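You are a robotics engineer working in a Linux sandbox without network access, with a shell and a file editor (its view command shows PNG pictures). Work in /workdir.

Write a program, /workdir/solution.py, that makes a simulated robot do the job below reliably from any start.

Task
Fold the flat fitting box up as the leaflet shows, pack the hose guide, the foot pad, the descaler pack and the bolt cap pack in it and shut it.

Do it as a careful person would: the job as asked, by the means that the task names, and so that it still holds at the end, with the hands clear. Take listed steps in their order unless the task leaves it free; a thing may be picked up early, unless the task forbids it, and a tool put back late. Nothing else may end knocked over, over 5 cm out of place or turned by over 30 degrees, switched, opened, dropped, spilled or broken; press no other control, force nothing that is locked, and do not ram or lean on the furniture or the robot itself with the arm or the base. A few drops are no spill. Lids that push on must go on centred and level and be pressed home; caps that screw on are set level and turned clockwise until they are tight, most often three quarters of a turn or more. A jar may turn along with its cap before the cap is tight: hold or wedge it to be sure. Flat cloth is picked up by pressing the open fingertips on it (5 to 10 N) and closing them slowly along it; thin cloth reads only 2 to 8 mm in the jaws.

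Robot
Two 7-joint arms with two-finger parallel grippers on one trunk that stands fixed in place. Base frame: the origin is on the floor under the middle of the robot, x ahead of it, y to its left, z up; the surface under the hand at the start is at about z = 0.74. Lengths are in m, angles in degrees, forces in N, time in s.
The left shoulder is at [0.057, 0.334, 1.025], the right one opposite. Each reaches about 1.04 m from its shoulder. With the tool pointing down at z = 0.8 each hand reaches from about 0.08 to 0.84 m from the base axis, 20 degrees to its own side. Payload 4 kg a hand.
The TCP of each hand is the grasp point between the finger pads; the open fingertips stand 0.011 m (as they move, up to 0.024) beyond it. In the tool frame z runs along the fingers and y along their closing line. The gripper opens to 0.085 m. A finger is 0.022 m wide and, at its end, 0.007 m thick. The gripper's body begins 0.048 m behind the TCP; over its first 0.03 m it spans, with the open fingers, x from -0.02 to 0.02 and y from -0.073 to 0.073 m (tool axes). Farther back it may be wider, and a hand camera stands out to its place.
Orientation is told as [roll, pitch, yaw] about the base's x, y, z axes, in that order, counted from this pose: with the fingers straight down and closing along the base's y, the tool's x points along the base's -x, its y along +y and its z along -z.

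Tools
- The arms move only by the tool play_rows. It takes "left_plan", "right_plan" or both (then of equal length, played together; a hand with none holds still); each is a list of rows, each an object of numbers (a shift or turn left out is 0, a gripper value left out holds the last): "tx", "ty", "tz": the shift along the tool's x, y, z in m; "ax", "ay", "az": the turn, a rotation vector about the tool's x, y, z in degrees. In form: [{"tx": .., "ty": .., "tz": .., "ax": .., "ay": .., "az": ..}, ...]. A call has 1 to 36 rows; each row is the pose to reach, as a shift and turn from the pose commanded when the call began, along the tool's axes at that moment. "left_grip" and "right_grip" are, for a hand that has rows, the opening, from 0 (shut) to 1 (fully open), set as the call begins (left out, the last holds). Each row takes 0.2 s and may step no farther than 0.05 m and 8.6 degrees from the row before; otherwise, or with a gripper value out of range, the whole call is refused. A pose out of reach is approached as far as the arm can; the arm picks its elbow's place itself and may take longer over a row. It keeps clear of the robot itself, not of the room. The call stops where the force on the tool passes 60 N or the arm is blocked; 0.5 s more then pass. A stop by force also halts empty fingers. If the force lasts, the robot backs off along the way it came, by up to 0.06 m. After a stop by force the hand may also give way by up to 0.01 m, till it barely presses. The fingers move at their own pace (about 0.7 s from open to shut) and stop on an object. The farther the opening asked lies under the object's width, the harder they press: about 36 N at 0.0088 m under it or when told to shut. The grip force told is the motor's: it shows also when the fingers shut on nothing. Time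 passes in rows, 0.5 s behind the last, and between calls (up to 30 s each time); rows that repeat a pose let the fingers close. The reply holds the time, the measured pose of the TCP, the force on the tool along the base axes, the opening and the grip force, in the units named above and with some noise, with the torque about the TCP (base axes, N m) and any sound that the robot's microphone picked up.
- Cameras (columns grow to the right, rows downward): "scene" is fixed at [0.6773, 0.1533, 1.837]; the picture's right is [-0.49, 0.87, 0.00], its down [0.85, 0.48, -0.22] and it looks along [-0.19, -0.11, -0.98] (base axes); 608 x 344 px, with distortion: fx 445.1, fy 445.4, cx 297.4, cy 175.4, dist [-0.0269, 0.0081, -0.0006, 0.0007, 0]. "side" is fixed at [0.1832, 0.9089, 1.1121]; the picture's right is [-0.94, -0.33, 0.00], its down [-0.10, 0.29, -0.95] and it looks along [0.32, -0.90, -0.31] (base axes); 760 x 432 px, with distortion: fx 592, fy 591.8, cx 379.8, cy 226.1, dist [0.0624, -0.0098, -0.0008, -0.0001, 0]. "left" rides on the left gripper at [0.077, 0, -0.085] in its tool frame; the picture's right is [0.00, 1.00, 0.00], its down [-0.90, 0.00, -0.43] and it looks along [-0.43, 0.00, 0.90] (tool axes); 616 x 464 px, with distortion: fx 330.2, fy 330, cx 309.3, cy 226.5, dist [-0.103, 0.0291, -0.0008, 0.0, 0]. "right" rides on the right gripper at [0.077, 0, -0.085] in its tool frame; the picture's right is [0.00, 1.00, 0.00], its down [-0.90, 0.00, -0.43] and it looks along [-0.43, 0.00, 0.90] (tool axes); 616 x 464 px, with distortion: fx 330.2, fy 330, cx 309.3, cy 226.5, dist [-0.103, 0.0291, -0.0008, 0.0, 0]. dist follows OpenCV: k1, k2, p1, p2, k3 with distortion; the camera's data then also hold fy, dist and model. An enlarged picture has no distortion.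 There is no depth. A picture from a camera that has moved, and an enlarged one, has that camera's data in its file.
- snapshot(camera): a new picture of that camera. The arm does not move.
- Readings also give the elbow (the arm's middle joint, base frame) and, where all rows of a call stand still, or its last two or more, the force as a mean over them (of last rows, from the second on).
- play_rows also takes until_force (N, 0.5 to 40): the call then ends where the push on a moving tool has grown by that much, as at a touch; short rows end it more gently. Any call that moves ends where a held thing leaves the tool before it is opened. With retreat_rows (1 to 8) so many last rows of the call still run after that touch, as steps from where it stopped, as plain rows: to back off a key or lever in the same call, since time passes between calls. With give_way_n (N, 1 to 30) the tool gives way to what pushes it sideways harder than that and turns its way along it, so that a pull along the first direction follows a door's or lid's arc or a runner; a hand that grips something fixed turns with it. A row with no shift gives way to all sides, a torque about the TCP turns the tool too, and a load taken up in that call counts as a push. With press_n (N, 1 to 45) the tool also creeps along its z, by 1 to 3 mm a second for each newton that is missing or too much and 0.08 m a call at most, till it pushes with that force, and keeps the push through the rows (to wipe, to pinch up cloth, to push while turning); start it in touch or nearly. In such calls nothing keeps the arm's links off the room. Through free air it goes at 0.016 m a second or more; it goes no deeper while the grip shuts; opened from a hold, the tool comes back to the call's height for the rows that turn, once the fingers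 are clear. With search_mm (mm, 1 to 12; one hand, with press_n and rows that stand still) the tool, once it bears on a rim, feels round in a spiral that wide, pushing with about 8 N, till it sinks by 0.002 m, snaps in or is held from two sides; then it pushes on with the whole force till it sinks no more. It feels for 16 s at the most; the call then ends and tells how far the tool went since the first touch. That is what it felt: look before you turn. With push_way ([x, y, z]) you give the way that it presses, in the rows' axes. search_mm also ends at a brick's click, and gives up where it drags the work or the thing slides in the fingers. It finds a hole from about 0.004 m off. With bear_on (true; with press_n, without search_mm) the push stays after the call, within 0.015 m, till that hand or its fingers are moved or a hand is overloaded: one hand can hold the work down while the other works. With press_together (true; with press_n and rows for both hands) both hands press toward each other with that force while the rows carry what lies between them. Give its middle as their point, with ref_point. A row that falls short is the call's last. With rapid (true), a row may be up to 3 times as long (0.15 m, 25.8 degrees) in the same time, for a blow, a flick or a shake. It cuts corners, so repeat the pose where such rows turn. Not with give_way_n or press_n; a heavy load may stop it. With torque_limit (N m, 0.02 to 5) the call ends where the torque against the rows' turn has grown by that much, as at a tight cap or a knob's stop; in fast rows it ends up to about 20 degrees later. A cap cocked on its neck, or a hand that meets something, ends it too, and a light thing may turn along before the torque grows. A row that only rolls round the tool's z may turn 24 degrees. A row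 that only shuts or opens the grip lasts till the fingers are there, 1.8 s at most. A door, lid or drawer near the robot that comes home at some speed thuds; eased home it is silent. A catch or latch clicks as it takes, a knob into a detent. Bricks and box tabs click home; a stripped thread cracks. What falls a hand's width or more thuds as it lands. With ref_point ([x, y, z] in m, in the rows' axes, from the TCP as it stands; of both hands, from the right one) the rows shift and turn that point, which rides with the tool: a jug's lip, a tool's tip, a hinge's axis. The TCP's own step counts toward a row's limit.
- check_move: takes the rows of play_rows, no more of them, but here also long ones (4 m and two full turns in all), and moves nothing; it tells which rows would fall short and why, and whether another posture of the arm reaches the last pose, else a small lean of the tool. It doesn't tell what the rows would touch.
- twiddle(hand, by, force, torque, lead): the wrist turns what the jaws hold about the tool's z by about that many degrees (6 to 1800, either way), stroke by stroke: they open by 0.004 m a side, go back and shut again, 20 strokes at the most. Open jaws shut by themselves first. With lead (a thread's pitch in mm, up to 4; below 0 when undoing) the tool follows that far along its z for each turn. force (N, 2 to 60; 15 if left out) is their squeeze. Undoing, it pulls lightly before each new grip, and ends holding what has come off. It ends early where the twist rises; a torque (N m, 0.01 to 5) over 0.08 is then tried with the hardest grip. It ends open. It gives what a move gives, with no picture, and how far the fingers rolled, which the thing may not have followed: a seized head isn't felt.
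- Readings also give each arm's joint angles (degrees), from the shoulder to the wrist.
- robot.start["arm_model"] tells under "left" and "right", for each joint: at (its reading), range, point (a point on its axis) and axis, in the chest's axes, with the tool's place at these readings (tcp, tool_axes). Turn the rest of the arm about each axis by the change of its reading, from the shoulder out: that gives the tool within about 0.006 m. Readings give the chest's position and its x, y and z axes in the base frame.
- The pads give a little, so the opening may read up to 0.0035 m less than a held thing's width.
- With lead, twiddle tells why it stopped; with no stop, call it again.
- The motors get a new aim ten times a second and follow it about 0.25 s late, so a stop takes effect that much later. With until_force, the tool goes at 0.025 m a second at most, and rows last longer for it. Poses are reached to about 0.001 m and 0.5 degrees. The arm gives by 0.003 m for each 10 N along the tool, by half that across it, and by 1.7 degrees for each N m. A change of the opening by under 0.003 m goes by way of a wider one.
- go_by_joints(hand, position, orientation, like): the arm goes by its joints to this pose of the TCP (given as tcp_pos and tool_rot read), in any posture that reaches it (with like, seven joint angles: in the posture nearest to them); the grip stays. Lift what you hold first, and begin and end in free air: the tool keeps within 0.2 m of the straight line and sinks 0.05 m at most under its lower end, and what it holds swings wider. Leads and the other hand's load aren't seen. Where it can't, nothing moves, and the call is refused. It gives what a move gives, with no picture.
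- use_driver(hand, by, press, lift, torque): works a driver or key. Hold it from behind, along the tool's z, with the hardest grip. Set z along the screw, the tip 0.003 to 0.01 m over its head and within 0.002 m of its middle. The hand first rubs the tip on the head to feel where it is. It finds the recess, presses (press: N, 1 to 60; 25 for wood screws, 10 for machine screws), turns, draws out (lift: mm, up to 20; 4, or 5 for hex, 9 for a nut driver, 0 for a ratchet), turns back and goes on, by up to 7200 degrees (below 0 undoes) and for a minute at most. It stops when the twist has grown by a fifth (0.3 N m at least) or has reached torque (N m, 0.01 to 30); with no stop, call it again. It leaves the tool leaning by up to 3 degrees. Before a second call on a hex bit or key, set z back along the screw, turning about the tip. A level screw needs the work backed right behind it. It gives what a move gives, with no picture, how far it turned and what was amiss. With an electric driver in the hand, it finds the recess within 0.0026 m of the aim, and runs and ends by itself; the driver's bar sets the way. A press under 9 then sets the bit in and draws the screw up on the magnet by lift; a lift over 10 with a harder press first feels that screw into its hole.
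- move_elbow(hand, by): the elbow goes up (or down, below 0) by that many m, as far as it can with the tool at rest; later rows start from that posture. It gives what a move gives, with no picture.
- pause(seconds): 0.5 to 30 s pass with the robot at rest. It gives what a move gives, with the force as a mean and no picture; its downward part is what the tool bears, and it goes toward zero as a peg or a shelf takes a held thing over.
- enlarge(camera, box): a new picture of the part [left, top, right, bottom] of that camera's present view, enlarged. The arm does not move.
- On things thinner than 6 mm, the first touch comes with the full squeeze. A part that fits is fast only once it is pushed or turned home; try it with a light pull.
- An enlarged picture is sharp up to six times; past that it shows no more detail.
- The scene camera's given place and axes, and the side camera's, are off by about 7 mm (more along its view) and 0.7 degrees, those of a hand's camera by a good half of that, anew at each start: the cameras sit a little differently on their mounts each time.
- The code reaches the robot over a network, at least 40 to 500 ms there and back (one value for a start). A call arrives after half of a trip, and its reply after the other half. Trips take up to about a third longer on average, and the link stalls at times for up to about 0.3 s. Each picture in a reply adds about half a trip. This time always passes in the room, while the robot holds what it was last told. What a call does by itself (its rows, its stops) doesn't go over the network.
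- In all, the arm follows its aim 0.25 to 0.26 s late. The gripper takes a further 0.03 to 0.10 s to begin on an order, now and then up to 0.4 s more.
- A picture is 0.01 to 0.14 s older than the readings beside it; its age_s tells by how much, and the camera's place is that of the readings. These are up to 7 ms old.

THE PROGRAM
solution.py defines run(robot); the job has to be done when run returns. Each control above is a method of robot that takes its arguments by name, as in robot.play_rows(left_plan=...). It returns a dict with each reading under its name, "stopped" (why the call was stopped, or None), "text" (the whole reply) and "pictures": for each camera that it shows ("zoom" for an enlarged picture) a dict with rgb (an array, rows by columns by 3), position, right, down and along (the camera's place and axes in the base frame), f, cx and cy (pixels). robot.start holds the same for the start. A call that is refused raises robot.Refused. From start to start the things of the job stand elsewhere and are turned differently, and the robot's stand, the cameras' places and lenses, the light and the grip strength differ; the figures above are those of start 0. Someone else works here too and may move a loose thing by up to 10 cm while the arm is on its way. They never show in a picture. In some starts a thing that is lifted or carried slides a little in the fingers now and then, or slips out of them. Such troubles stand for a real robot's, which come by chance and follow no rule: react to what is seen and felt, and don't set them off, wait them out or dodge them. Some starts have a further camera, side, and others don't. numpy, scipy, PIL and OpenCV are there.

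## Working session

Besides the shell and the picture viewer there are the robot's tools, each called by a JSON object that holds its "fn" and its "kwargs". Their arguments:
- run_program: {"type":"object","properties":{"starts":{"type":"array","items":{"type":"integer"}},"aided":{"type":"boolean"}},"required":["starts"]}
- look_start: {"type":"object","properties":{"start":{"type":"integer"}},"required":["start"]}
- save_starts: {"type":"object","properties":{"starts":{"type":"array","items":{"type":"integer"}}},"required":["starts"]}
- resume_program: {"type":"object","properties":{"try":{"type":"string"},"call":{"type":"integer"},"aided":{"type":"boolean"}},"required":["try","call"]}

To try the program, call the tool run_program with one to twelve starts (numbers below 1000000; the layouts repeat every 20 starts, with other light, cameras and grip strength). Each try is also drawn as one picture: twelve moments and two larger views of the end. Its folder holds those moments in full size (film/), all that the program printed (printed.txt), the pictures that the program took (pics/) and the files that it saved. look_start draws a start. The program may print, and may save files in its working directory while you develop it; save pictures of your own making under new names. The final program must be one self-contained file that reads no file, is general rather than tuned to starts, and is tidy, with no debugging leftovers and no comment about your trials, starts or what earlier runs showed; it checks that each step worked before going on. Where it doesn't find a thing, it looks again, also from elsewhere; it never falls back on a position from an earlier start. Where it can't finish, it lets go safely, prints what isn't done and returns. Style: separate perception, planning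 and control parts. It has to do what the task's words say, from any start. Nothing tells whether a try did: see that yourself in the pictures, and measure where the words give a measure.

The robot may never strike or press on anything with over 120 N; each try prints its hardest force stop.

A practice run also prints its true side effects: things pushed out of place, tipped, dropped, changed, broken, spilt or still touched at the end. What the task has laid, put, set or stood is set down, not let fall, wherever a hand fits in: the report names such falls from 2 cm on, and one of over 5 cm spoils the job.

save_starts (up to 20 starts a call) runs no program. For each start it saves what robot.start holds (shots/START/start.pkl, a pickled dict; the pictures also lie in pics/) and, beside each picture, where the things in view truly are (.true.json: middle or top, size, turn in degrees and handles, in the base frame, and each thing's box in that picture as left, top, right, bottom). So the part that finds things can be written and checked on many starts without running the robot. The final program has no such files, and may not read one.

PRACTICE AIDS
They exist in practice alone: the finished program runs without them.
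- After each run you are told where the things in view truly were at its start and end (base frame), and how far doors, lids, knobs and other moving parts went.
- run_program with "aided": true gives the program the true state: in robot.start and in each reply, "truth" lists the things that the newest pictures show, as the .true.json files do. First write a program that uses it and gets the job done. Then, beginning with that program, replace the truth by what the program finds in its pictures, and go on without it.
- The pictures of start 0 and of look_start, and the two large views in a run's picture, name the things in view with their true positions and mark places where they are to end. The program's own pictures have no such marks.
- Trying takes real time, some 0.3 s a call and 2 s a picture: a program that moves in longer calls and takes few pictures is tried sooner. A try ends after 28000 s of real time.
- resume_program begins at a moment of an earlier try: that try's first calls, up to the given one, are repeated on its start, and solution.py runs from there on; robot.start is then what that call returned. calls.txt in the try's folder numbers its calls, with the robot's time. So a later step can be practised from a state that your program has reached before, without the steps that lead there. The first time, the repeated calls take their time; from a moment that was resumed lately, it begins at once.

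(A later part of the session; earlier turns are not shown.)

{"fn": "run_program", "kwargs": {"starts": [123,109,110,111,112,113], "aided": true}}

```text
start 123: the program ran to its end; ended at 617 s after 376 calls; force stops 1, the hardest at 60 N; side effects: none; picture: runs/050_start123/film.png
truly, at the start (base frame, m): flat fitting box middle [0.523, 0.104, 0.75], turned 179.0 degrees; hose guide middle [0.679, 0.402, 0.757], turned 2.0 degrees; flat fitting box inside top [0.523, 0.103, 0.752], turned 179.0 degrees; foot pad middle [0.547, 0.381, 0.757], turned 81.0 degrees; descaler pack middle [0.65, -0.33, 0.757], turned 123.0 degrees; bolt cap pack middle [0.408, -0.338, 0.757], turned -143.0 degrees; flat fitting box lid flap middle [0.519, -0.205, 0.75], turned to 0.0 degrees (shut 90.0, open 0.0); flat fitting box inner wall middle [0.526, 0.272, 0.75], turned to -0.0 degrees (shut 90.0, open 0.0); flat fitting box lid middle [0.52, -0.107, 0.75], turned to 0.0 degrees (shut 90.0, open 0.0); flat fitting box wall top middle [0.525, 0.242, 0.75], turned to -0.0 degrees (shut 90.0, open 0.0); flat fitting box front wall middle [0.525, 0.213, 0.75], turned to -0.0 degrees (shut 90.0, open 0.0); flat fitting box right front ear middle [0.409, 0.213, 0.75], turned to -0.0 degrees (shut 90.0, open 0.0); flat fitting box right lid wing middle [0.415, -0.109, 0.75], turned to 0.0 degrees (shut 90.0, open 0.0); flat fitting box left lid wing middle [0.625, -0.112, 0.75], turned to 0.0 degrees (shut 90.0, open 0.0); flat fitting box right side middle [0.408, 0.106, 0.75], turned to -0.0 degrees (shut 90.0, open 0.0); flat fitting box back wall middle [0.522, -0.004, 0.75], turned to -0.0 degrees (shut 90.0, open 0.0)
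truly, at the end (base frame, m): flat fitting box middle [0.524, 0.108, 0.75], turned -180.0 degrees; hose guide middle [0.553, 0.138, 0.76], turned 2.0 degrees; flat fitting box inside top [0.524, 0.106, 0.752], turned -180.0 degrees; foot pad middle [0.556, 0.079, 0.76], turned 66.0 degrees; descaler pack middle [0.488, 0.075, 0.76], turned 91.0 degrees; bolt cap pack middle [0.485, 0.145, 0.76], turned -90.0 degrees; flat fitting box wall top middle [0.524, 0.187, 0.803], turned to 93.7 degrees (shut 90.0, open 0.0); flat fitting box back wall middle [0.525, 0.025, 0.777], turned to 87.5 degrees (shut 90.0, open 0.0); flat fitting box front wall middle [0.524, 0.19, 0.777], turned to 89.5 degrees (shut 90.0, open 0.0); flat fitting box lid flap middle [0.524, 0.178, 0.783], turned to 87.9 degrees (shut 90.0, open 0.0); flat fitting box inner wall middle [0.524, 0.183, 0.777], turned to 85.6 degrees (shut 90.0, open 0.0); flat fitting box right back ear middle [0.465, 0.029, 0.777], turned to 89.5 degrees (shut 90.0, open 0.0); flat fitting box left front ear middle [0.584, 0.187, 0.777], turned to 89.6 degrees (shut 90.0, open 0.0); flat fitting box left back ear middle [0.585, 0.03, 0.777], turned to 89.5 degrees (shut 90.0, open 0.0); flat fitting box right front ear middle [0.464, 0.186, 0.777], turned to 89.6 degrees (shut 90.0, open 0.0); flat fitting box lid middle [0.524, 0.101, 0.804], turned to 91.8 degrees (shut 90.0, open 0.0)
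truly, parts that move: flat fitting box lid flap turns from 90 (shut) to 0 (open) degrees: 0 at the start, 0 to 104.1 on the way, 87.9 at the end; flat fitting box inner wall turns from 90 (shut) to 0 (open) degrees: -0 at the start, -0 to 127.3 on the way, 85.6 at the end; flat fitting box lid turns from 90 (shut) to 0 (open) degrees: 0 at the start, -0.3 to 91.8 on the way, 91.8 at the end; flat fitting box wall top turns from 90 (shut) to 0 (open) degrees: -0 at the start, -0 to 94.7 on the way, 93.7 at the end; flat fitting box front wall turns from 90 (shut) to 0 (open) degrees: -0 at the start, -0 to 90.6 on the way, 89.5 at the end; flat fitting box right front ear turns from 90 (shut) to 0 (open) degrees: -0 at the start, -76.9 to 148 on the way, 89.6 at the end; flat fitting box right lid wing turns from 90 (shut) to 0 (open) degrees: 0 at the start, 0 to 153 on the way, 88 at the end; flat fitting box left lid wing turns from 90 (shut) to 0 (open) degrees: 0 at the start, 0 to 156.4 on the way, 88.2 at the end
Trouble in "fold the far side": a move was stopped: stopped in row 4 (left hand): the force on the tool passed its limit at 60 N (the readings are from after the stop); the commanded pose is now the measured one
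DONE

start 109: the program ran to its end; ended at 685 s after 416 calls; force stops 0; side effects: none; picture: runs/050_start109/film.png
truly, at the start (base frame, m): flat fitting box middle [0.448, 0.147, 0.75], turned 177.0 degrees; hose guide middle [0.493, 0.427, 0.757], turned -111.0 degrees; flat fitting box inside top [0.448, 0.145, 0.752], turned 177.0 degrees; foot pad middle [0.576, 0.436, 0.757], turned 95.0 degrees; descaler pack middle [0.514, -0.287, 0.757], turned -149.0 degrees; bolt cap pack middle [0.318, -0.324, 0.757], turned -47.0 degrees; flat fitting box inner wall middle [0.456, 0.314, 0.75], turned to -0.0 degrees (shut 90.0, open 0.0); flat fitting box wall top middle [0.455, 0.285, 0.75], turned to -0.0 degrees (shut 90.0, open 0.0); flat fitting box front wall middle [0.453, 0.255, 0.75], turned to -0.0 degrees (shut 90.0, open 0.0); flat fitting box left front ear middle [0.568, 0.248, 0.75], turned to -0.0 degrees (shut 90.0, open 0.0); flat fitting box lid flap middle [0.433, -0.163, 0.75], turned to 0.0 degrees (shut 90.0, open 0.0); flat fitting box lid middle [0.438, -0.064, 0.75], turned to 0.0 degrees (shut 90.0, open 0.0); flat fitting box left lid wing middle [0.542, -0.073, 0.75], turned to 0.0 degrees (shut 90.0, open 0.0); flat fitting box right lid wing middle [0.333, -0.063, 0.75], turned to 0.0 degrees (shut 90.0, open 0.0); flat fitting box right front ear middle [0.338, 0.26, 0.75], turned to -0.0 degrees (shut 90.0, open 0.0); flat fitting box back wall middle [0.443, 0.038, 0.75], turned to -0.0 degrees (shut 90.0, open 0.0)
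truly, at the end (base frame, m): flat fitting box middle [0.446, 0.151, 0.75], turned 177.0 degrees; hose guide middle [0.475, 0.18, 0.76], turned 178.0 degrees; flat fitting box inside top [0.446, 0.15, 0.752], turned 177.0 degrees; foot pad middle [0.476, 0.12, 0.76], turned 82.0 degrees; descaler pack middle [0.408, 0.121, 0.76], turned -92.0 degrees; bolt cap pack middle [0.409, 0.188, 0.76], turned -93.0 degrees; flat fitting box wall top middle [0.45, 0.23, 0.803], turned to 92.5 degrees (shut 90.0, open 0.0); flat fitting box front wall middle [0.45, 0.233, 0.777], turned to 89.5 degrees (shut 90.0, open 0.0); flat fitting box back wall middle [0.443, 0.069, 0.777], turned to 87.5 degrees (shut 90.0, open 0.0); flat fitting box lid flap middle [0.45, 0.221, 0.783], turned to 87.9 degrees (shut 90.0, open 0.0); flat fitting box inner wall middle [0.45, 0.226, 0.777], turned to 86.7 degrees (shut 90.0, open 0.0); flat fitting box left front ear middle [0.51, 0.227, 0.777], turned to 89.6 degrees (shut 90.0, open 0.0); flat fitting box right front ear middle [0.39, 0.232, 0.777], turned to 89.6 degrees (shut 90.0, open 0.0); flat fitting box left back ear middle [0.503, 0.07, 0.777], turned to 89.5 degrees (shut 90.0, open 0.0); flat fitting box right back ear middle [0.383, 0.076, 0.777], turned to 89.5 degrees (shut 90.0, open 0.0); flat fitting box lid middle [0.446, 0.144, 0.804], turned to 91.7 degrees (shut 90.0, open 0.0)
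truly, parts that move: flat fitting box inner wall turns from 90 (shut) to 0 (open) degrees: -0 at the start, -0 to 127.3 on the way, 86.7 at the end; flat fitting box wall top turns from 90 (shut) to 0 (open) degrees: -0 at the start, -0 to 93.2 on the way, 92.5 at the end; flat fitting box front wall turns from 90 (shut) to 0 (open) degrees: -0 at the start, -0.1 to 90.6 on the way, 89.5 at the end; flat fitting box left front ear turns from 90 (shut) to 0 (open) degrees: -0 at the start, -78.6 to 150.7 on the way, 89.6 at the end; flat fitting box lid flap turns from 90 (shut) to 0 (open) degrees: 0 at the start, 0 to 103.2 on the way, 87.9 at the end; flat fitting box lid turns from 90 (shut) to 0 (open) degrees: 0 at the start, -0.3 to 91.7 on the way, 91.7 at the end; flat fitting box left lid wing turns from 90 (shut) to 0 (open) degrees: 0 at the start, 0 to 156.5 on the way, 88.2 at the end; flat fitting box right lid wing turns from 90 (shut) to 0 (open) degrees: 0 at the start, 0 to 154.5 on the way, 88.2 at the end
Trouble in "pack the hose guide": a move was stopped: stopped in row 10 (left hand): the held thing left the tool; the commanded pose is now the measured one
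Trouble in "pack the foot pad": the fingers missed the foot pad
Trouble in "pack the descaler pack": a move was stopped: stopped in row 16 (right hand): the held thing left the tool; the commanded pose is now the measured one
DONE

start 110: the program ran to its end; ended at 638 s after 374 calls; force stops 0; side effects: none; picture: runs/050_start110/film.png
truly, at the start (base frame, m): flat fitting box middle [0.455, 0.208, 0.75], turned 177.0 degrees; hose guide middle [0.589, 0.426, 0.757], turned 3.0 degrees; flat fitting box inside top [0.455, 0.207, 0.752], turned 177.0 degrees; foot pad middle [0.471, 0.473, 0.757], turned 38.0 degrees; descaler pack middle [0.453, -0.174, 0.757], turned -6.0 degrees; bolt cap pack middle [0.584, -0.191, 0.757], turned 86.0 degrees; flat fitting box right lid wing middle [0.339, -0.001, 0.75], turned to 0.0 degrees (shut 90.0, open 0.0); flat fitting box lid middle [0.444, -0.003, 0.75], turned to 0.0 degrees (shut 90.0, open 0.0); flat fitting box lid flap middle [0.439, -0.101, 0.75], turned to 0.0 degrees (shut 90.0, open 0.0); flat fitting box right back ear middle [0.334, 0.107, 0.75], turned to 0.0 degrees (shut 90.0, open 0.0); flat fitting box back wall middle [0.449, 0.1, 0.75], turned to -0.0 degrees (shut 90.0, open 0.0); flat fitting box left lid wing middle [0.549, -0.011, 0.75], turned to 0.0 degrees (shut 90.0, open 0.0); flat fitting box wall top middle [0.462, 0.346, 0.75], turned to -0.0 degrees (shut 90.0, open 0.0); flat fitting box inner wall middle [0.463, 0.376, 0.75], turned to -0.0 degrees (shut 90.0, open 0.0); flat fitting box front wall middle [0.46, 0.316, 0.75], turned to -0.0 degrees (shut 90.0, open 0.0); flat fitting box right front ear middle [0.345, 0.321, 0.75], turned to -0.0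 degrees (shut 90.0, open 0.0)
truly, at the end (base frame, m): flat fitting box middle [0.458, 0.215, 0.75], turned 177.0 degrees; hose guide middle [0.493, 0.245, 0.76], turned -2.0 degrees; flat fitting box inside top [0.458, 0.213, 0.752], turned 177.0 degrees; foot pad middle [0.489, 0.178, 0.76], turned 25.0 degrees; descaler pack middle [0.423, 0.184, 0.76], turned 88.0 degrees; bolt cap pack middle [0.424, 0.25, 0.76], turned 88.0 degrees; flat fitting box wall top middle [0.462, 0.293, 0.803], turned to 93.1 degrees (shut 90.0, open 0.0); flat fitting box back wall middle [0.454, 0.132, 0.777], turned to 87.5 degrees (shut 90.0, open 0.0); flat fitting box front wall middle [0.462, 0.297, 0.777], turned to 89.5 degrees (shut 90.0, open 0.0); flat fitting box lid flap middle [0.461, 0.285, 0.783], turned to 87.9 degrees (shut 90.0, open 0.0); flat fitting box inner wall middle [0.462, 0.289, 0.777], turned to 86.2 degrees (shut 90.0, open 0.0); flat fitting box left back ear middle [0.514, 0.134, 0.777], turned to 89.5 degrees (shut 90.0, open 0.0); flat fitting box left front ear middle [0.521, 0.29, 0.777], turned to 89.6 degrees (shut 90.0, open 0.0); flat fitting box right back ear middle [0.395, 0.139, 0.777], turned to 89.5 degrees (shut 90.0, open 0.0); flat fitting box right front ear middle [0.402, 0.296, 0.777], turned to 89.6 degrees (shut 90.0, open 0.0); flat fitting box lid middle [0.458, 0.208, 0.804], turned to 91.7 degrees (shut 90.0, open 0.0)
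truly, parts that move: flat fitting box right lid wing turns from 90 (shut) to 0 (open) degrees: 0 at the start, 0 to 157.4 on the way, 88.7 at the end; flat fitting box lid turns from 90 (shut) to 0 (open) degrees: 0 at the start, -0.5 to 91.7 on the way, 91.7 at the end; flat fitting box lid flap turns from 90 (shut) to 0 (open) degrees: 0 at the start, 0 to 103.4 on the way, 87.9 at the end; flat fitting box right back ear turns from 90 (shut) to 0 (open) degrees: 0 at the start, -77.5 to 158.9 on the way, 89.5 at the end; flat fitting box back wall turns from 90 (shut) to 0 (open) degrees: -0 at the start, -0.2 to 90.5 on the way, 87.5 at the end; flat fitting box left lid wing turns from 90 (shut) to 0 (open) degrees: 0 at the start, 0 to 154.2 on the way, 88 at the end; flat fitting box wall top turns from 90 (shut) to 0 (open) degrees: -0 at the start, -0 to 93.8 on the way, 93.1 at the end; flat fitting box inner wall turns from 90 (shut) to 0 (open) degrees: -0 at the start, -0 to 126 on the way, 86.2 at the end
Trouble in "pack the foot pad": a move was stopped: stopped in row 13 (left hand): the held thing left the tool; the commanded pose is now the measured one
DONE

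start 111: the program ran to its end; ended at 738 s after 424 calls; force stops 0; side effects: none; picture: runs/050_start111/film.png
truly, at the start (base frame, m): flat fitting box middle [0.434, 0.205, 0.75], turned 177.0 degrees; hose guide middle [0.56, 0.542, 0.757], turned 155.0 degrees; flat fitting box inside top [0.434, 0.203, 0.752], turned 177.0 degrees; foot pad middle [0.286, 0.421, 0.757], turned -130.0 degrees; descaler pack middle [0.523, -0.242, 0.757], turned -177.0 degrees; bolt cap pack middle [0.296, -0.159, 0.757], turned -91.0 degrees; flat fitting box lid middle [0.423, -0.006, 0.75], turned to 0.0 degrees (shut 90.0, open 0.0); flat fitting box right lid wing middle [0.318, -0.004, 0.75], turned to 0.0 degrees (shut 90.0, open 0.0); flat fitting box lid flap middle [0.418, -0.104, 0.75], turned to 0.0 degrees (shut 90.0, open 0.0); flat fitting box back wall middle [0.429, 0.097, 0.75], turned to -0.0 degrees (shut 90.0, open 0.0); flat fitting box right back ear middle [0.313, 0.103, 0.75], turned to 0.0 degrees (shut 90.0, open 0.0); flat fitting box left lid wing middle [0.528, -0.015, 0.75], turned to 0.0 degrees (shut 90.0, open 0.0); flat fitting box left back ear middle [0.544, 0.092, 0.75], turned to 0.0 degrees (shut 90.0, open 0.0); flat fitting box inner wall middle [0.443, 0.372, 0.75], turned to -0.0 degrees (shut 90.0, open 0.0); fitting box kit board middle [0.521, 0.132, 0.744], turned -93.0 degrees; flat fitting box wall top middle [0.441, 0.343, 0.75], turned to -0.0 degrees (shut 90.0, open 0.0)
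truly, at the end (base frame, m): flat fitting box middle [0.442, 0.223, 0.75], turned 179.0 degrees; hose guide middle [0.56, 0.543, 0.757], turned 155.0 degrees; flat fitting box inside top [0.442, 0.221, 0.752], turned 179.0 degrees; foot pad middle [0.287, 0.422, 0.757], turned -130.0 degrees; descaler pack middle [0.523, -0.241, 0.757], turned -177.0 degrees; bolt cap pack middle [0.296, -0.159, 0.757], turned -91.0 degrees; flat fitting box lid flap middle [0.436, -0.068, 0.807], turned to 59.4 degrees (shut 90.0, open 0.0); flat fitting box wall top middle [0.444, 0.301, 0.804], turned to 90.4 degrees (shut 90.0, open 0.0); flat fitting box left front ear middle [0.504, 0.3, 0.777], turned to 89.6 degrees (shut 90.0, open 0.0); flat fitting box front wall middle [0.444, 0.304, 0.777], turned to 89.5 degrees (shut 90.0, open 0.0); flat fitting box inner wall middle [0.444, 0.297, 0.777], turned to 88.8 degrees (shut 90.0, open 0.0); flat fitting box right front ear middle [0.384, 0.302, 0.777], turned to 89.6 degrees (shut 90.0, open 0.0); flat fitting box left side middle [0.532, 0.221, 0.777], turned to 89.5 degrees (shut 90.0, open 0.0); flat fitting box lid middle [0.438, 0.013, 0.768], turned to 12.1 degrees (shut 90.0, open 0.0); flat fitting box right lid wing middle [0.353, 0.017, 0.789], turned to 89.8 degrees (shut 90.0, open 0.0); flat fitting box left lid wing middle [0.523, 0.013, 0.789], turned to 88.8 degrees (shut 90.0, open 0.0)
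truly, parts that move: flat fitting box lid turns from 90 (shut) to 0 (open) degrees: 0 at the start, -0.3 to 12.1 on the way, 12.1 at the end; flat fitting box right lid wing turns from 90 (shut) to 0 (open) degrees: 0 at the start, 0 to 154.8 on the way, 89.8 at the end; flat fitting box lid flap turns from 90 (shut) to 0 (open) degrees: 0 at the start, 0 to 104 on the way, 59.4 at the end; flat fitting box back wall turns from 90 (shut) to 0 (open) degrees: -0 at the start, -0.2 to 0.4 on the way, -0.1 at the end; flat fitting box right back ear turns from 90 (shut) to 0 (open) degrees: 0 at the start, -76 to 162 on the way, 92.3 at the end; flat fitting box left lid wing turns from 90 (shut) to 0 (open) degrees: 0 at the start, 0 to 153.7 on the way, 88.8 at the end; flat fitting box left back ear turns from 90 (shut) to 0 (open) degrees: 0 at the start, -78.5 to 160.2 on the way, 91.4 at the end; flat fitting box inner wall turns from 90 (shut) to 0 (open) degrees: -0 at the start, -0 to 127.8 on the way, 88.8 at the end
Trouble in "roll the front wall": the front wall sprang open
Trouble in "raise the lid": the lid fell back
Trouble in "raise the lid": the lid fell back
Trouble in "raise the lid": the lid fell back
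Trouble in "raise the lid": the lid fell back
Trouble in "raise the lid": the lid fell back
NOT DONE raise the lid

start 112: the program ran to its end; ended at 680 s after 356 calls; force stops 0; side effects: none; picture: runs/050_start112/film.png
truly, at the start (base frame, m): flat fitting box middle [0.568, 0.071, 0.75], turned 176.0 degrees; hose guide middle [0.628, 0.332, 0.757], turned -116.0 degrees; flat fitting box inside top [0.568, 0.069, 0.752], turned 176.0 degrees; foot pad middle [0.501, 0.357, 0.757], turned 107.0 degrees; descaler pack middle [0.61, -0.316, 0.757], turned -27.0 degrees; bolt cap pack middle [0.456, -0.353, 0.757], turned 51.0 degrees; flat fitting box right front ear middle [0.461, 0.187, 0.75], turned to -0.0 degrees (shut 90.0, open 0.0); flat fitting box wall top middle [0.578, 0.208, 0.75], turned to -0.0 degrees (shut 90.0, open 0.0); flat fitting box inner wall middle [0.58, 0.238, 0.75], turned to -0.0 degrees (shut 90.0, open 0.0); flat fitting box front wall middle [0.576, 0.179, 0.75], turned to -0.0 degrees (shut 90.0, open 0.0); flat fitting box right side middle [0.452, 0.079, 0.75], turned to -0.0 degrees (shut 90.0, open 0.0); flat fitting box lid flap middle [0.545, -0.238, 0.75], turned to 0.0 degrees (shut 90.0, open 0.0); flat fitting box right lid wing middle [0.447, -0.135, 0.75], turned to 0.0 degrees (shut 90.0, open 0.0); flat fitting box lid middle [0.552, -0.14, 0.75], turned to 0.0 degrees (shut 90.0, open 0.0); flat fitting box left front ear middle [0.691, 0.169, 0.75], turned to -0.0 degrees (shut 90.0, open 0.0); flat fitting box left lid wing middle [0.656, -0.151, 0.75], turned to 0.0 degrees (shut 90.0, open 0.0)
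truly, at the end (base frame, m): flat fitting box middle [0.571, 0.07, 0.75], turned 176.0 degrees; hose guide middle [0.601, 0.096, 0.76], turned 176.0 degrees; flat fitting box inside top [0.57, 0.069, 0.752], turned 176.0 degrees; foot pad middle [0.599, 0.036, 0.76], turned 91.0 degrees; descaler pack middle [0.531, 0.038, 0.76], turned -94.0 degrees; bolt cap pack middle [0.534, 0.107, 0.76], turned 86.0 degrees; flat fitting box wall top middle [0.576, 0.149, 0.803], turned to 93.2 degrees (shut 90.0, open 0.0); flat fitting box front wall middle [0.576, 0.152, 0.777], turned to 89.5 degrees (shut 90.0, open 0.0); flat fitting box back wall middle [0.565, -0.012, 0.777], turned to 87.6 degrees (shut 90.0, open 0.0); flat fitting box lid flap middle [0.575, 0.14, 0.782], turned to 87.6 degrees (shut 90.0, open 0.0); flat fitting box inner wall middle [0.576, 0.145, 0.777], turned to 86.0 degrees (shut 90.0, open 0.0); flat fitting box left front ear middle [0.636, 0.144, 0.777], turned to 89.6 degrees (shut 90.0, open 0.0); flat fitting box right front ear middle [0.516, 0.153, 0.777], turned to 89.6 degrees (shut 90.0, open 0.0); flat fitting box left back ear middle [0.625, -0.012, 0.777], turned to 89.5 degrees (shut 90.0, open 0.0); flat fitting box right back ear middle [0.505, -0.004, 0.777], turned to 89.5 degrees (shut 90.0, open 0.0); flat fitting box lid middle [0.57, 0.063, 0.804], turned to 92.1 degrees (shut 90.0, open 0.0)
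truly, parts that move: flat fitting box right front ear turns from 90 (shut) to 0 (open) degrees: -0 at the start, -75.4 to 149.2 on the way, 89.6 at the end; flat fitting box wall top turns from 90 (shut) to 0 (open) degrees: -0 at the start, -0 to 94.6 on the way, 93.2 at the end; flat fitting box inner wall turns from 90 (shut) to 0 (open) degrees: -0 at the start, -0 to 128.9 on the way, 86 at the end; flat fitting box front wall turns from 90 (shut) to 0 (open) degrees: -0 at the start, -0.1 to 90.6 on the way, 89.5 at the end; flat fitting box right side turns from 90 (shut) to 0 (open) degrees: -0 at the start, -0 to 160.1 on the way, 89.7 at the end; flat fitting box lid flap turns from 90 (shut) to 0 (open) degrees: 0 at the start, 0 to 103.7 on the way, 87.6 at the end; flat fitting box right lid wing turns from 90 (shut) to 0 (open) degrees: 0 at the start, 0 to 155.8 on the way, 88.2 at the end; flat fitting box lid turns from 90 (shut) to 0 (open) degrees: 0 at the start, -0.3 to 92.1 on the way, 92.1 at the end
DONE

start 113: the program ran to its end; ended at 749 s after 393 calls; force stops 1, the hardest at 60 N; side effects: none; picture: runs/050_start113/film.png
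truly, at the start (base frame, m): flat fitting box middle [0.441, 0.045, 0.75], turned 179.0 degrees; hose guide middle [0.554, 0.383, 0.757], turned -38.0 degrees; flat fitting box inside top [0.441, 0.044, 0.752], turned 179.0 degrees; foot pad middle [0.373, 0.391, 0.757], turned -17.0 degrees; descaler pack middle [0.31, -0.349, 0.757], turned -88.0 degrees; bolt cap pack middle [0.345, -0.449, 0.757], turned -94.0 degrees; flat fitting box left lid wing middle [0.544, -0.17, 0.75], turned to 0.0 degrees (shut 90.0, open 0.0); flat fitting box lid middle [0.439, -0.166, 0.75], turned to 0.0 degrees (shut 90.0, open 0.0); flat fitting box left back ear middle [0.555, -0.063, 0.75], turned to 0.0 degrees (shut 90.0, open 0.0); flat fitting box lid flap middle [0.438, -0.264, 0.75], turned to 0.0 degrees (shut 90.0, open 0.0); flat fitting box back wall middle [0.44, -0.063, 0.75], turned to -0.0 degrees (shut 90.0, open 0.0); leaflet middle [0.701, -0.026, 0.882], turned -91.0 degrees; fitting box kit board middle [0.53, -0.024, 0.744], turned -91.0 degrees; flat fitting box right lid wing middle [0.334, -0.168, 0.75], turned to 0.0 degrees (shut 90.0, open 0.0); flat fitting box left side middle [0.557, 0.044, 0.75], turned to -0.0 degrees (shut 90.0, open 0.0); flat fitting box right back ear middle [0.324, -0.061, 0.75], turned to 0.0 degrees (shut 90.0, open 0.0)
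truly, at the end (base frame, m): flat fitting box middle [0.442, 0.052, 0.75], turned -179.0 degrees; hose guide middle [0.474, 0.085, 0.76], turned 3.0 degrees; flat fitting box inside top [0.442, 0.051, 0.752], turned -179.0 degrees; foot pad middle [0.472, 0.021, 0.76], turned -42.0 degrees; descaler pack middle [0.406, 0.019, 0.76], turned -89.0 degrees; bolt cap pack middle [0.402, 0.085, 0.76], turned -89.0 degrees; flat fitting box wall top middle [0.441, 0.131, 0.804], turned to 90.3 degrees (shut 90.0, open 0.0); flat fitting box back wall middle [0.443, -0.03, 0.777], turned to 87.6 degrees (shut 90.0, open 0.0); flat fitting box front wall middle [0.441, 0.134, 0.777], turned to 89.5 degrees (shut 90.0, open 0.0); flat fitting box inner wall middle [0.441, 0.127, 0.777], turned to 88.9 degrees (shut 90.0, open 0.0); flat fitting box lid flap middle [0.441, 0.123, 0.78], turned to 86.8 degrees (shut 90.0, open 0.0); flat fitting box left front ear middle [0.501, 0.132, 0.777], turned to 89.6 degrees (shut 90.0, open 0.0); flat fitting box left back ear middle [0.503, -0.025, 0.777], turned to 89.5 degrees (shut 90.0, open 0.0); flat fitting box right back ear middle [0.383, -0.027, 0.777], turned to 89.5 degrees (shut 90.0, open 0.0); flat fitting box right front ear middle [0.381, 0.13, 0.777], turned to 89.6 degrees (shut 90.0, open 0.0); flat fitting box lid middle [0.442, 0.045, 0.803], turned to 93.0 degrees (shut 90.0, open 0.0)
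truly, parts that move: flat fitting box left lid wing turns from 90 (shut) to 0 (open) degrees: 0 at the start, 0 to 158.1 on the way, 89.6 at the end; flat fitting box lid turns from 90 (shut) to 0 (open) degrees: 0 at the start, -0.3 to 93 on the way, 93 at the end; flat fitting box left back ear turns from 90 (shut) to 0 (open) degrees: 0 at the start, -78.9 to 161 on the way, 89.5 at the end; flat fitting box lid flap turns from 90 (shut) to 0 (open) degrees: 0 at the start, 0 to 103.6 on the way, 86.8 at the end; flat fitting box back wall turns from 90 (shut) to 0 (open) degrees: -0 at the start, -0.2 to 90.6 on the way, 87.6 at the end; flat fitting box right lid wing turns from 90 (shut) to 0 (open) degrees: 0 at the start, 0 to 151.8 on the way, 88.3 at the end; flat fitting box left side turns from 90 (shut) to 0 (open) degrees: -0 at the start, -0 to 161.2 on the way, 89.4 at the end; flat fitting box right back ear turns from 90 (shut) to 0 (open) degrees: 0 at the start, -75.6 to 162.8 on the way, 89.5 at the end
Trouble in "fold the far side": a move was stopped: stopped in row 4 (left hand): the force on the tool passed its limit at 60 N (the readings are from after the stop); the commanded pose is now the measured one
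Trouble in "pack the foot pad": a move was stopped: stopped in row 15 (left hand): the held thing left the tool; the commanded pose is now the measured one
DONE
```

```bash
cd /workdir; cat lg3.sh; for r in 123 113; do awk '/=== step 1 /,/=== step 2 /' runs/050_start$r/log.txt | cut -c1-190 | head -32; echo; done
```

```text
#!/bin/bash
# lg3.sh run from_step to_step [width]
sed -n "/^=== step $2 /,/^=== step $(($3+1)) /p" /workdir/runs/$1/log.txt | cut -c1-${4:-170}
=== step 1 fold the far side after call 22
23 46s hold:1217 | r [0.5 -45. 126. ] F[0.4 0.2 -0. ] w0 | l [90.3 50.8 124.8] F[0.3 0.2 -0.2] w85
  LOOK 6 hold:1218 [523. 104.2 749.4] -0.9 ag 0.99 | err [-0. 0.2 0.4] 0.1 tilt 0 
27 49s hold:1221 | r [0.5 -45.1 12.2] F[0.7 -0.4 0.1] w0
28 51s hold:1223 | r [1.1 -44.1 3.7] F[-10. -11.4 41.9] w0
29 53s hold:1224 | r [1.2 -44. 3.9] F[-1.4 -0.6 42.1] w0
  LOOK 7 hold:1225 [524.1 105.7 749.4] -0.9 ag 0.99 | err [0.1 0.7 0.4] 0.1 tilt 0 
33 55s lift_edge:1263 | l [147.7 36.8 76.1] F[0.5 -0.1 -0.5] w85
34 56s lift_edge:1264 | l [146.8 33.4 3.4] F[0.8 0. -0.8] w85
35 58s lift_edge:1265 | l [147.4 33.3 0.2] F[-0.9 0.2 2.2] w85
36 61s lift_edge:1269 | l [140.3 34.4 1.6] F[13.6 -0.1 0.7] w86
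37 63s lift_edge:1270 | l [107.9 34.1 48.7] F[5.7 2.2 4.9] w86
38 66s lift_edge:1271 | l [150. 34.5 77.1] F[0.2 -0.1 0.3] w85
  LOOK 8 lift_edge:1272 [522.8 105.7 749.4] -0.4 ag 1.00 fs=29 | err [-0.2 0.7 0.4] -0.4 tilt 0 fs=31
42 69s crease:1283 | l [150.8 34.7 64. ] F[0.5 0.1 0.2] w0
     >> stopped in row 4 (left hand): the force on the tool passed its limit at 60 N (the readings are from after the stop); the commanded
43 71s crease:1285 | l [152.1 35.4 21.7] F[0.5 0.6 0.5] w0 SHORT 92 0
PRINT Trouble in "fold the far side": a move was stopped: stopped in row 4 (left hand): the force on the tool passed its limit at 60 N (the readings are from after the stop); the commanded p
44 73s withdraw:1251 | l [151.5 35.1 22. ] F[0. 0. -0.2] w0
45 75s withdraw:1253 | l [165.7 35.6 161.3] F[-0.2 0. 0.6] w0 LIMIT [15.4 72.3 -7.6 2.5 5.1 112.8 73.9]
46 77s withdraw:1251 | r [8.8 -38.4 7. ] F[0.2 -0.1 0.2] w0 SHORT 10 2
47 79s withdraw:1253 | r [5.5 -100.2 125.7] F[0.1 -0. 0.2] w0
48 83s view_from:1171 | l [0.5 109.6 238.9] F[-0.3 0.2 0. ] w0 | r [-0.4 -269.9 237.9] F[-0.2 -0.1 0. ] w0
  LOOK 9 look_afresh:1178 [524.9 109. 749.4] -0.2 ag 0.98 fs=29 ffe=-1 fbe=-0 | err [-1.1 1. 0.4] -0.2 tilt 0 fs=31 ffe=-0
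52 89s hold:1217 | r [0.9 -46.2 126.1] F[0.1 0.5 0.1] w0 | l [89.5 48.6 123.8] F[0.3 -0.4 -0.2] w0
  LOOK 10 hold:1218 [524.9 107.8 749.4] -0.4 ag 0.99 | err [-1.1 -0.2 0.4] -0.4 tilt 0 
56 92s hold:1221 | r [-0.2 -43.4 10.9] F[0.1 0.4 -0.3] w0
57 94s hold:1223 | r [0.8 -42.5 3.8] F[-9.6 -10.3 42.9] w0
58 95s hold:1224 | r [0.8 -42.4 4. ] F[-1. 0.4 42. ] w0
  LOOK 11 hold:1225 [525.8 109.2 749.4] -0.3 ag 0.99 | err [-0.2 0.2 0.4] -0.3 tilt 0 
62 98s crease:1283 | l [150. 35.7 65.2] F[0.3 0. 0.1] w0
63 102s crease:1285 | l [63.1 35.4 39.1] F[3.8 0.1 1.3] w0

=== step 1 fold the far side after call 22
23 51s hold:1217 | r [-1.8 -44.1 126.7] F[0.4 0.2 0. ] w0 | l [89.9 51.1 124.9] F[0.2 -0.2 0.2] w85
  LOOK 6 hold:1218 [440.3 45.3 749.2] -0.7 ag 1.00 | err [-0.7 0.3 0.2] 0.3 tilt 0 
27 55s hold:1221 | r [0.4 -45.4 12.4] F[0.4 -0.6 1.6] w0
28 57s hold:1223 | r [1.2 -45.1 3.9] F[-6.1 -6.7 41.8] w0
29 59s hold:1224 | r [1.3 -45. 4. ] F[-2.4 -1.4 43.1] w0
  LOOK 7 hold:1225 [440.7 46. 749.2] -0.6 ag 1.00 | err [-0.3 -0. 0.2] 0.4 tilt 0 
33 62s lift_edge:1263 | l [147.6 35.9 76.7] F[0.7 -0.3 -0.6] w85
34 64s lift_edge:1264 | l [148.1 36. 4.1] F[0.2 -0.2 0.1] w85
35 66s lift_edge:1265 | l [148.8 35.8 0.2] F[-1.3 0.9 3.2] w85
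36 70s lift_edge:1269 | l [140.5 37.1 1.1] F[11.7 -0.6 0.2] w86
37 72s lift_edge:1270 | l [107.6 37.1 49. ] F[5.9 1. 5.8] w86
38 75s lift_edge:1271 | l [149. 35.5 78.3] F[0. -0.1 0.1] w85
  LOOK 8 lift_edge:1272 [439.1 46.2 749.2] 0.0 ag 1.00 fs=26 | err [-0.9 0.2 0.2] 0.0 tilt 0 fs=32
42 79s crease:1283 | l [150.7 34.4 61.1] F[0.3 -0.2 -0. ] w0
     >> stopped in row 4 (left hand): the force on the tool passed its limit at 60 N (the readings are from after the stop); the commanded
43 81s crease:1285 | l [151.6 35.5 12.5] F[0.3 0.5 -0.5] w0 SHORT 93 0
PRINT Trouble in "fold the far side": a move was stopped: stopped in row 4 (left hand): the force on the tool passed its limit at 60 N (the readings are from after the stop); the commanded p
44 82s withdraw:1251 | l [151.4 35.4 12.9] F[0. 0.1 -0. ] w0
45 85s withdraw:1253 | l [163.3 35.7 152.1] F[0.1 0. 0.3] w0
46 86s withdraw:1251 | r [6.2 -40.1 5.8] F[-0.1 0.4 0.3] w0 SHORT 7 1
47 89s withdraw:1253 | r [3.8 -101.4 126.2] F[-0.3 -0.2 0.6] w0
48 93s view_from:1171 | l [1.3 108.8 242. ] F[0.2 0.3 0. ] w0 | r [1.1 -269.2 239. ] F[0.2 -0.4 0.3] w0
  LOOK 9 look_afresh:1178 [440.8 48.8 749.2] 0.2 ag 0.99 fs=30 ffe=-1 fbe=0 | err [-0.2 0.8 0.2] 0.2 tilt 0 fs=32 ffe=0
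52 101s hold:1217 | r [-1.1 -44.7 125.9] F[0. 0.3 -0.4] w0 | l [88.8 51.7 122.3] F[0. 0.1 -0.3] w0
  LOOK 10 hold:1218 [440.6 48.2 749.2] 0.1 ag 1.00 | err [-0.4 0.2 0.2] 0.1 tilt 0 
56 105s hold:1221 | r [-1.6 -45.5 14.1] F[0. 0.4 -0.9] w0
57 107s hold:1223 | r [-0.5 -45.4 4.1] F[-7.5 -8.5 41.6] w0
58 109s hold:1224 | r [-0.4 -45.3 4.2] F[-0.6 0.6 42.7] w0
  LOOK 11 hold:1225 [441. 48.8 749.2] 0.2 ag 1.00 | err [-1. -0.2 0.2] 0.2 tilt 0 
62 114s crease:1283 | l [150.6 35.5 63.9] F[0.2 -0.1 0. ] w0
63 118s crease:1285 | l [64. 34.2 38.5] F[2.7 0.3 1.5] w0
```

```bash
cd /workdir; cat src/d_planning.py
```

```text
# ======================================================================== planning

OWN_SIDE = {LEFT: 1, RIGHT: -1}
ARM_REACH = 712.0       # from the shoulder to the wrist, with some reserve
TRAVEL = 125.0          # a height of the fingertips that clears all panels but the raised lid


class Reach:
    """Chooses among plans by what the arms can reach."""

    def __init__(self, shoulder):
        self.shoulder = shoulder

    def stretch(self, hand, aims):
        return max(length(carry(aim.frame, -Z * WRIST_TO_TCP) - self.shoulder[hand]) for aim in aims)

    def choose(self, hand, options, aims_of):
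        """The first option whose aims are all within reach, or else the one that comes nearest."""
        return min(options, key=lambda option: max(ARM_REACH, self.stretch(hand, aims_of(option))))


def upright(angle):
    """The direction in the v-z plane at an angle from v."""
    return vec(0, cos(angle), sin(angle))


def touching(box, place, normal, yaw, lean):
    """The shut fingers' end laid against a surface."""
    aim = box.aim(place, yaw, lean, tip() - 3 * Z)
    across = np.abs(aim.axes.T @ box.axes @ normal)
    return aim.plus(box.axes @ normal * (3 + 8 * across[0] + 4 * across[1]))


class EdgeFold:
    """Aims for folding a panel that lies flat: an open finger lifts its edge, the shut fingers crease it."""

    def __init__(self, box, name, along, yaw):
        panel = PANELS[name]
        self.box, self.yaw, self.out, self.reach = box, yaw, panel.out, panel.reach
        self.hinge = panel.hinge + along * np.abs(np.cross(panel.out, Z))
        self.outer_finger = np.sign(turn(Z * yaw) @ Y @ panel.out)
        self.crease_point = tip_ball(0, -self.outer_finger)

    def open_at(self, beyond, height, lean=3):
        """The outer finger's pad so far beyond the flat panel's edge."""
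        place = self.hinge + self.out * (self.reach + beyond) + Z * (height - CARD / 2)
        return self.box.aim(place, self.yaw, self.out * lean, tip(OPEN, self.outer_finger))

    def making_room(self):
        """Nudges off a part that lies so close to the edge that the finger doesn't get down."""
        return [self.open_at(0, 8), self.open_at(16, 8), self.open_at(8, 4)]

    def lifting(self, start, top=62):
        """The arc of the caught edge, from the aim that presses on it."""
        return [start.plus(self.box.axes @ (Z * self.reach * sin(a)
                                            - self.out * (self.reach * (1 - cos(a)) + 1.5 * np.radians(a))))
                for a in np.linspace(0, top, 6)[1:]]

    def letting_go(self):
        return [self.open_at(-10, self.reach, 5), self.open_at(6, self.reach - 5, 5),
                self.open_at(8, self.reach + 25, 5)]

    def shut_at(self, angle, leans, lap=9):
        """The shut fingers behind the panel at this angle, leaning outward and sideways."""
        outward, sideways = leans
        along = self.out * cos(angle) + Z * sin(angle)
        behind = self.out * sin(angle) - Z * cos(angle)
        if angle + outward < 90:
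            place = (along * self.reach + behind * CARD / 2 + (self.out * cos(outward) - Z * sin(outward)) * 4
                     - (self.out * sin(outward) + Z * cos(outward)) * lap)
        else:
            place = along * (self.reach - lap) + behind * 5.5
        corner = 9 * sin(length(sideways)) * max(0, -cos(angle))
        return self.box.aim(self.hinge + place + Z * corner, self.yaw, self.out * outward + sideways,
                            self.crease_point)

    def hooking(self, angle, leans):
        """From above, down beside the sprung edge, then behind it."""
        first = self.shut_at(angle, leans)
        beside = first.plus(self.box.axes @ self.out * 9)
        return [beside.plus(Z * 55), beside, first]

    def angle_at(self, place, leans):
        """The angle of the panel if the crease point is at this place of the room."""
        offset = self.box.local(place) - self.hinge
        out, up = offset @ self.out, offset[2] - 9 * sin(length(leans[1]))
        return bearing(up, out) + np.degrees(np.arcsin(5.5 / np.hypot(out, up)))


def ear_sweep(box, su, sv, side_angle, yaw, lean):
    """A function that gives the shut fingers' aim behind an ear at any angle of it."""
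    def behind(angle, rise=0):
        height = 10 + 10 * max(0, sin(angle))
        hinge = vec(su * (89 + height / np.tan(np.radians(side_angle))), sv * 78, height + rise)
        along = Y * sv * cos(angle) - X * su * sin(angle)
        normal = X * su * cos(angle) + Y * sv * sin(angle)
        axes = turn(Z * yaw)
        half = 11 * abs(normal @ axes[:, 0]) + 6 * abs(normal @ axes[:, 1]) + 1.5
        return box.aim(hinge + along * 43 + normal * half, yaw, Y * sv * lean + X * su * 3 * cos(angle))
    return behind


class FrontRoll:
    """The left hand's aims for raising the front wall and rolling its inner wall over the ears."""
    YAW, OPENING, AT_U = 180, 36, 52

    def __init__(self, box):
        self.box = box
        self.front, self.bend = box.folds['front'], box.folds['ridge'] + box.folds['inner']

    def _ridge(self, front, kink=12):
        return vec(self.AT_U, 81.5, CARD / 2) + 53 * upright(front) + 6.9 * upright(front + kink)

    def _under_inner(self, front, more, lap):
        inner = EdgeFold(self.box, 'inner', self.AT_U, self.YAW)
        inner.hinge, inner.reach = self._ridge(front, np.clip(more / 2, 0, 12)), 53.1
        return inner.shut_at(front + self.bend + more, (25, 0 * X), lap)

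    def _under_front(self, front):
        return EdgeFold(self.box, 'front', self.AT_U, self.YAW).shut_at(front, (25, 0 * X), min(12, front / 2))

    def raising(self):
        """The shut fingers go under the sprung inner wall and take the front wall up by it.

        Where the inner wall is creased too far for that, they go under the front wall itself.
        """
        if self.bend > 55:
            way = [self._under_front(front) for front in np.linspace(max(10, self.front - 9), 90, 8)]
        else:
            stages = ((2, 2, 18), (5, 10, 22), (9, 20, 26), (16, 27, 30), (30, 27, 32), (45, 26, 34), (60, 26, 35))
            way = [self._under_inner(self.front, -7, 16)]
            way += [self._under_inner(min(75, self.front + up), more, lap) for up, more, lap in stages]
            way += [self._under_inner(front, 26, 35) for front in (76, 92)]
        beside = way[0].plus(self.box.axes @ Y * 14)
        return [beside.plus(self.box.axes @ vec(0, 20, 55)), beside] + way

    def rolling(self):
        """The inner finger bends the inner wall over; the outer one then stands the front wall up under it."""
        def on_inner(front, slope):
            return self.box.aim(self._ridge(front) + 32 * upright(slope) + 5.5 * upright(slope - 90), self.YAW, Y * 40,
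                                tip_ball(self.OPENING, 1))

        def behind_front(front, height, lean):
            place = vec(self.AT_U, 81.5, CARD / 2) + height * upright(front) + 5 * upright(front - 90)
            return self.box.aim(place, self.YAW, Y * lean, tip_ball(self.OPENING, -1))

        rest = self.front + self.bend
        slopes = np.linspace(rest - 20, max(150, rest + 5), 7)
        fronts = self.front + np.clip((slopes - rest) / 2, 0, 22)
        way = [on_inner(front, slope) for front, slope in zip(fronts, slopes)]
        way += [behind_front(front, 44, 40) for front in np.linspace(fronts[-1], 89, 3)]
        way += [behind_front(89, height, lean) for height, lean in ((40, 28), (38, 14), (37, 0))]
        return [way[0].plus(self.box.axes @ vec(0, 10, 50))] + way

    def pinching(self):
        """Pairs of an aim and a grip that close the fingers round the folded wall."""
        return [(self.box.aim((self.AT_U, v, z), self.YAW, point=tip(max(9, grip))), grip)
                for v, z, grip in ((70, 28, 30), (73, 22, 22), (77, 21, 12), (78, 24, 0))]


def on_lid(box, u, slope, past, bend, yaw, lean, kink=6, clear=0):
    """The shut fingers on the outside of the lid, which points at `slope` from v.

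    They lie `past` its front corner on the flap, which is bent by `bend`, or before it if below 0.
    """
    back = min(90, 180 - slope - kink)
    corner = vec(u, -81.5, 1.5) + 53.1 * upright(180 - back) + 153 * upright(slope)
    normal = upright(slope + 90 - np.clip(past / 8 + 0.5, 0, 1) * bend)
    place = corner + past * upright(slope - bend * (past > 0)) + normal * (CARD / 2 + clear)
    return touching(box, place, normal, yaw, lean)


def lid_raising(box, flap):
    """The right hand's ways under the flap, up with the lid and back wall, and away again."""
    def under_flap(slope, bend=80, clear=0):
        return on_lid(box, 0, slope, 17, bend, -180, -Y * 40, min(10, (180 - slope) * 0.4), clear)

    start = under_flap(180, flap, 10)
    return ([start.plus(Z * 70 - start.axes[:, 2] * 50), start.plus(-start.axes[:, 2] * 50), start],
            [under_flap(180, flap + 8), under_flap(178, 72)]
            + [under_flap(slope) for slope in (175, 170, 160, 150, 140, 130, 120, 110, 100, 90, 85, 78)],
            [under_flap(slope) for slope in (90, 105, 120, 135)] + [under_flap(135, clear=30)])


class LidClosing:
    """The right hand's aims for bringing the lid over and tucking its flap in."""
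    AT_U = -35

    def __init__(self, box, flap):
        self.box, self.flap = box, flap

    def _path(self, stages):
        return [on_lid(self.box, self.AT_U, slope, past, self.flap + 1 if bend is None else bend, yaw,
                       Y * lean_v - X * lean_u) for slope, past, bend, yaw, lean_v, lean_u in stages]

    def behind(self, slope):
        start = self._path([(min(165, slope + 20), -15, None, -35, -50, 5)])[0]
        return [start.plus(self.box.axes @ vec(0, -60, 130)), start.plus(self.box.axes @ vec(0, -45, 35)), start]

    def standing_up(self):
        """Up to the vertical, then low on the lid to set the back wall against the ears."""
        return self._path([(145, -18, None, -35, -50, 5), (130, -18, None, -30, -48, 5), (115, -18, None, -20, -45, 5),
                           (100, -18, None, -10, -40, 5), (92, -60, None, 0, -40, 8), (85, -100, None, 0, -38, 10),
                           (75, -98, None, 0, -32, 12)])

    def coming_over(self):
        return self._path([(62, -88, None, 0, -22, 18), (54, -60, None, 0, -12, 22), (47, -35, None, 0, -5, 25),
                           (42, -8, None, 0, 0, 30)])

    def tucking(self, lean_v):
        bend = self.flap
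        return self._path([(42, 5, bend + 1, 0, min(0, lean_v), 30), (42, 15, bend + 3, 0, min(0, lean_v), 30),
                           (42, 28, bend + 5, 0, min(0, lean_v), 30), (39, 28, max(78, bend + 10), 0, lean_v - 4, 32)]
                          + [(slope, 28, bend, 0, lean_v, 35)
                             for slope, bend in ((33, 92), (27, 104), (21, 110), (17, 110), (13.5, 106))])

    def on_top(self, height):
        return self.box.aim((self.AT_U, 45, height), 0, -X * 35)


GRIP_HEIGHT = 4.5       # of the fingertips over a part's underside
CARRY_LOW, CARRY_HIGH = 42.0, 80.0

Grasp = namedtuple('Grasp', 'aim opening room')


def room_for_hand(aim, opening, obstacles):
    """How far the hand stays from some points as it comes straight down to an aim."""
    x, y, z = carry(np.linalg.inv(aim.frame), obstacles).T
    blocks = [(0, -11, 11, opening / 2 + 7), (38, -18, 18, opening / 2 + 22), (55, -20, 20, opening / 4 + 52),
              (80, -38, 38, 73), (80, 0, 100, 24), (125, -48, 100, 48)]
    return min(np.max([low - x, x - high, np.abs(y) - half], axis=0)[aim.point[2] - z >= height].min(initial=99)
               for height, low, high, half in blocks)


def grasp_for(name, hand, spot, box, obstacles):
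    """The grip on a part where it lies: as wide open and with as little turn of the wrist as there is room for."""
    part = PARTS[name]
    place = spot.centre + turn(Z * spot.yaw) @ part.grip + Z * GRIP_HEIGHT
    easiest = box.yaw + OWN_SIDE[hand] * 100
    if part.across is None:
        yaws = box.yaw + np.arange(-180, 181, 15)
    else:
        yaws = spot.yaw + part.across - 90 + 180 * np.arange(-3, 3)
    yaws = sorted((yaw for yaw in yaws if abs(yaw - easiest) <= 115), key=lambda yaw: abs(yaw - easiest))
    aims = [Aim(place, yaw, point=tip(part.width)) for yaw in yaws]
    grasps = [Grasp(aim, opening, room_for_hand(aim, opening, obstacles))
              for opening in (min(OPEN, part.width + 24), part.width + 14, part.width + 8) for aim in aims]
    return max(grasps, key=lambda grasp: min(grasp.room, 4))


def setting_down(name, hand, spot, grip, box):
    """The aim that stands a part, gripped with the aim `grip`, in its place in the box."""
    part = PARTS[name]
    yaw = box.yaw + 90 * OWN_SIDE[hand]
    off_centre = turn(Z * (spot.yaw + yaw - grip.yaw)) @ part.grip
    return Aim(box.world((*part.slot, CARD + GRIP_HEIGHT)) + off_centre, yaw, point=grip.point)


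def way_to_box(hand, start, goal, box):
    """From over a part's place to over its place in the box: low, and on the near side of the raised lid."""
    def at(u, v, height, yaw):
        return box.aim((u, v, height), yaw, point=goal.point)

    (u, v, _), (goal_u, goal_v, _) = box.local(start.place), box.local(goal.place)
    if box.surrounds(start.place):
        return [at(goal_u, goal_v, CARRY_LOW, goal.yaw - box.yaw)]
    if hand == LEFT and v > 135:
        way = [at(goal_u, 150, CARRY_LOW, 90), at(goal_u, 135, CARRY_HIGH, 90)]
    elif hand == LEFT or v > -90:
        way = [at(u, v, CARRY_HIGH, start.yaw - box.yaw)]
    else:
        way = [at(-148, -90, CARRY_LOW, -15), at(-148, -40, CARRY_HIGH, -15)]
        if u > -100 or v < -330:
            way = [at(u, min(v, -385), CARRY_LOW, start.yaw - box.yaw), at(-120, -385, CARRY_LOW, -20),
                   at(-148, -330, CARRY_LOW, -15)] + way
    return way + [at(goal_u, goal_v, CARRY_HIGH, goal.yaw - box.yaw)]


def way_over(start, goal, box):
    """From one aim to another, over the raised lid if it stands between them or near."""
    rim = box.local(box.rim())
    tall = rim[rim[:, 2] > 80]
    ends = box.local(np.array([start.place, goal.place]))
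    if not len(tall) or ends[:, 1].min() > tall[:, 1].max() + 110 or ends[:, 1].max() < tall[:, 1].min() - 110:
        return [goal]
    return [aim.plus(Z * max(0, tall[:, 2].max() + 30 - end[2])) for aim, end in zip((start, goal), ends)] + [goal]
```

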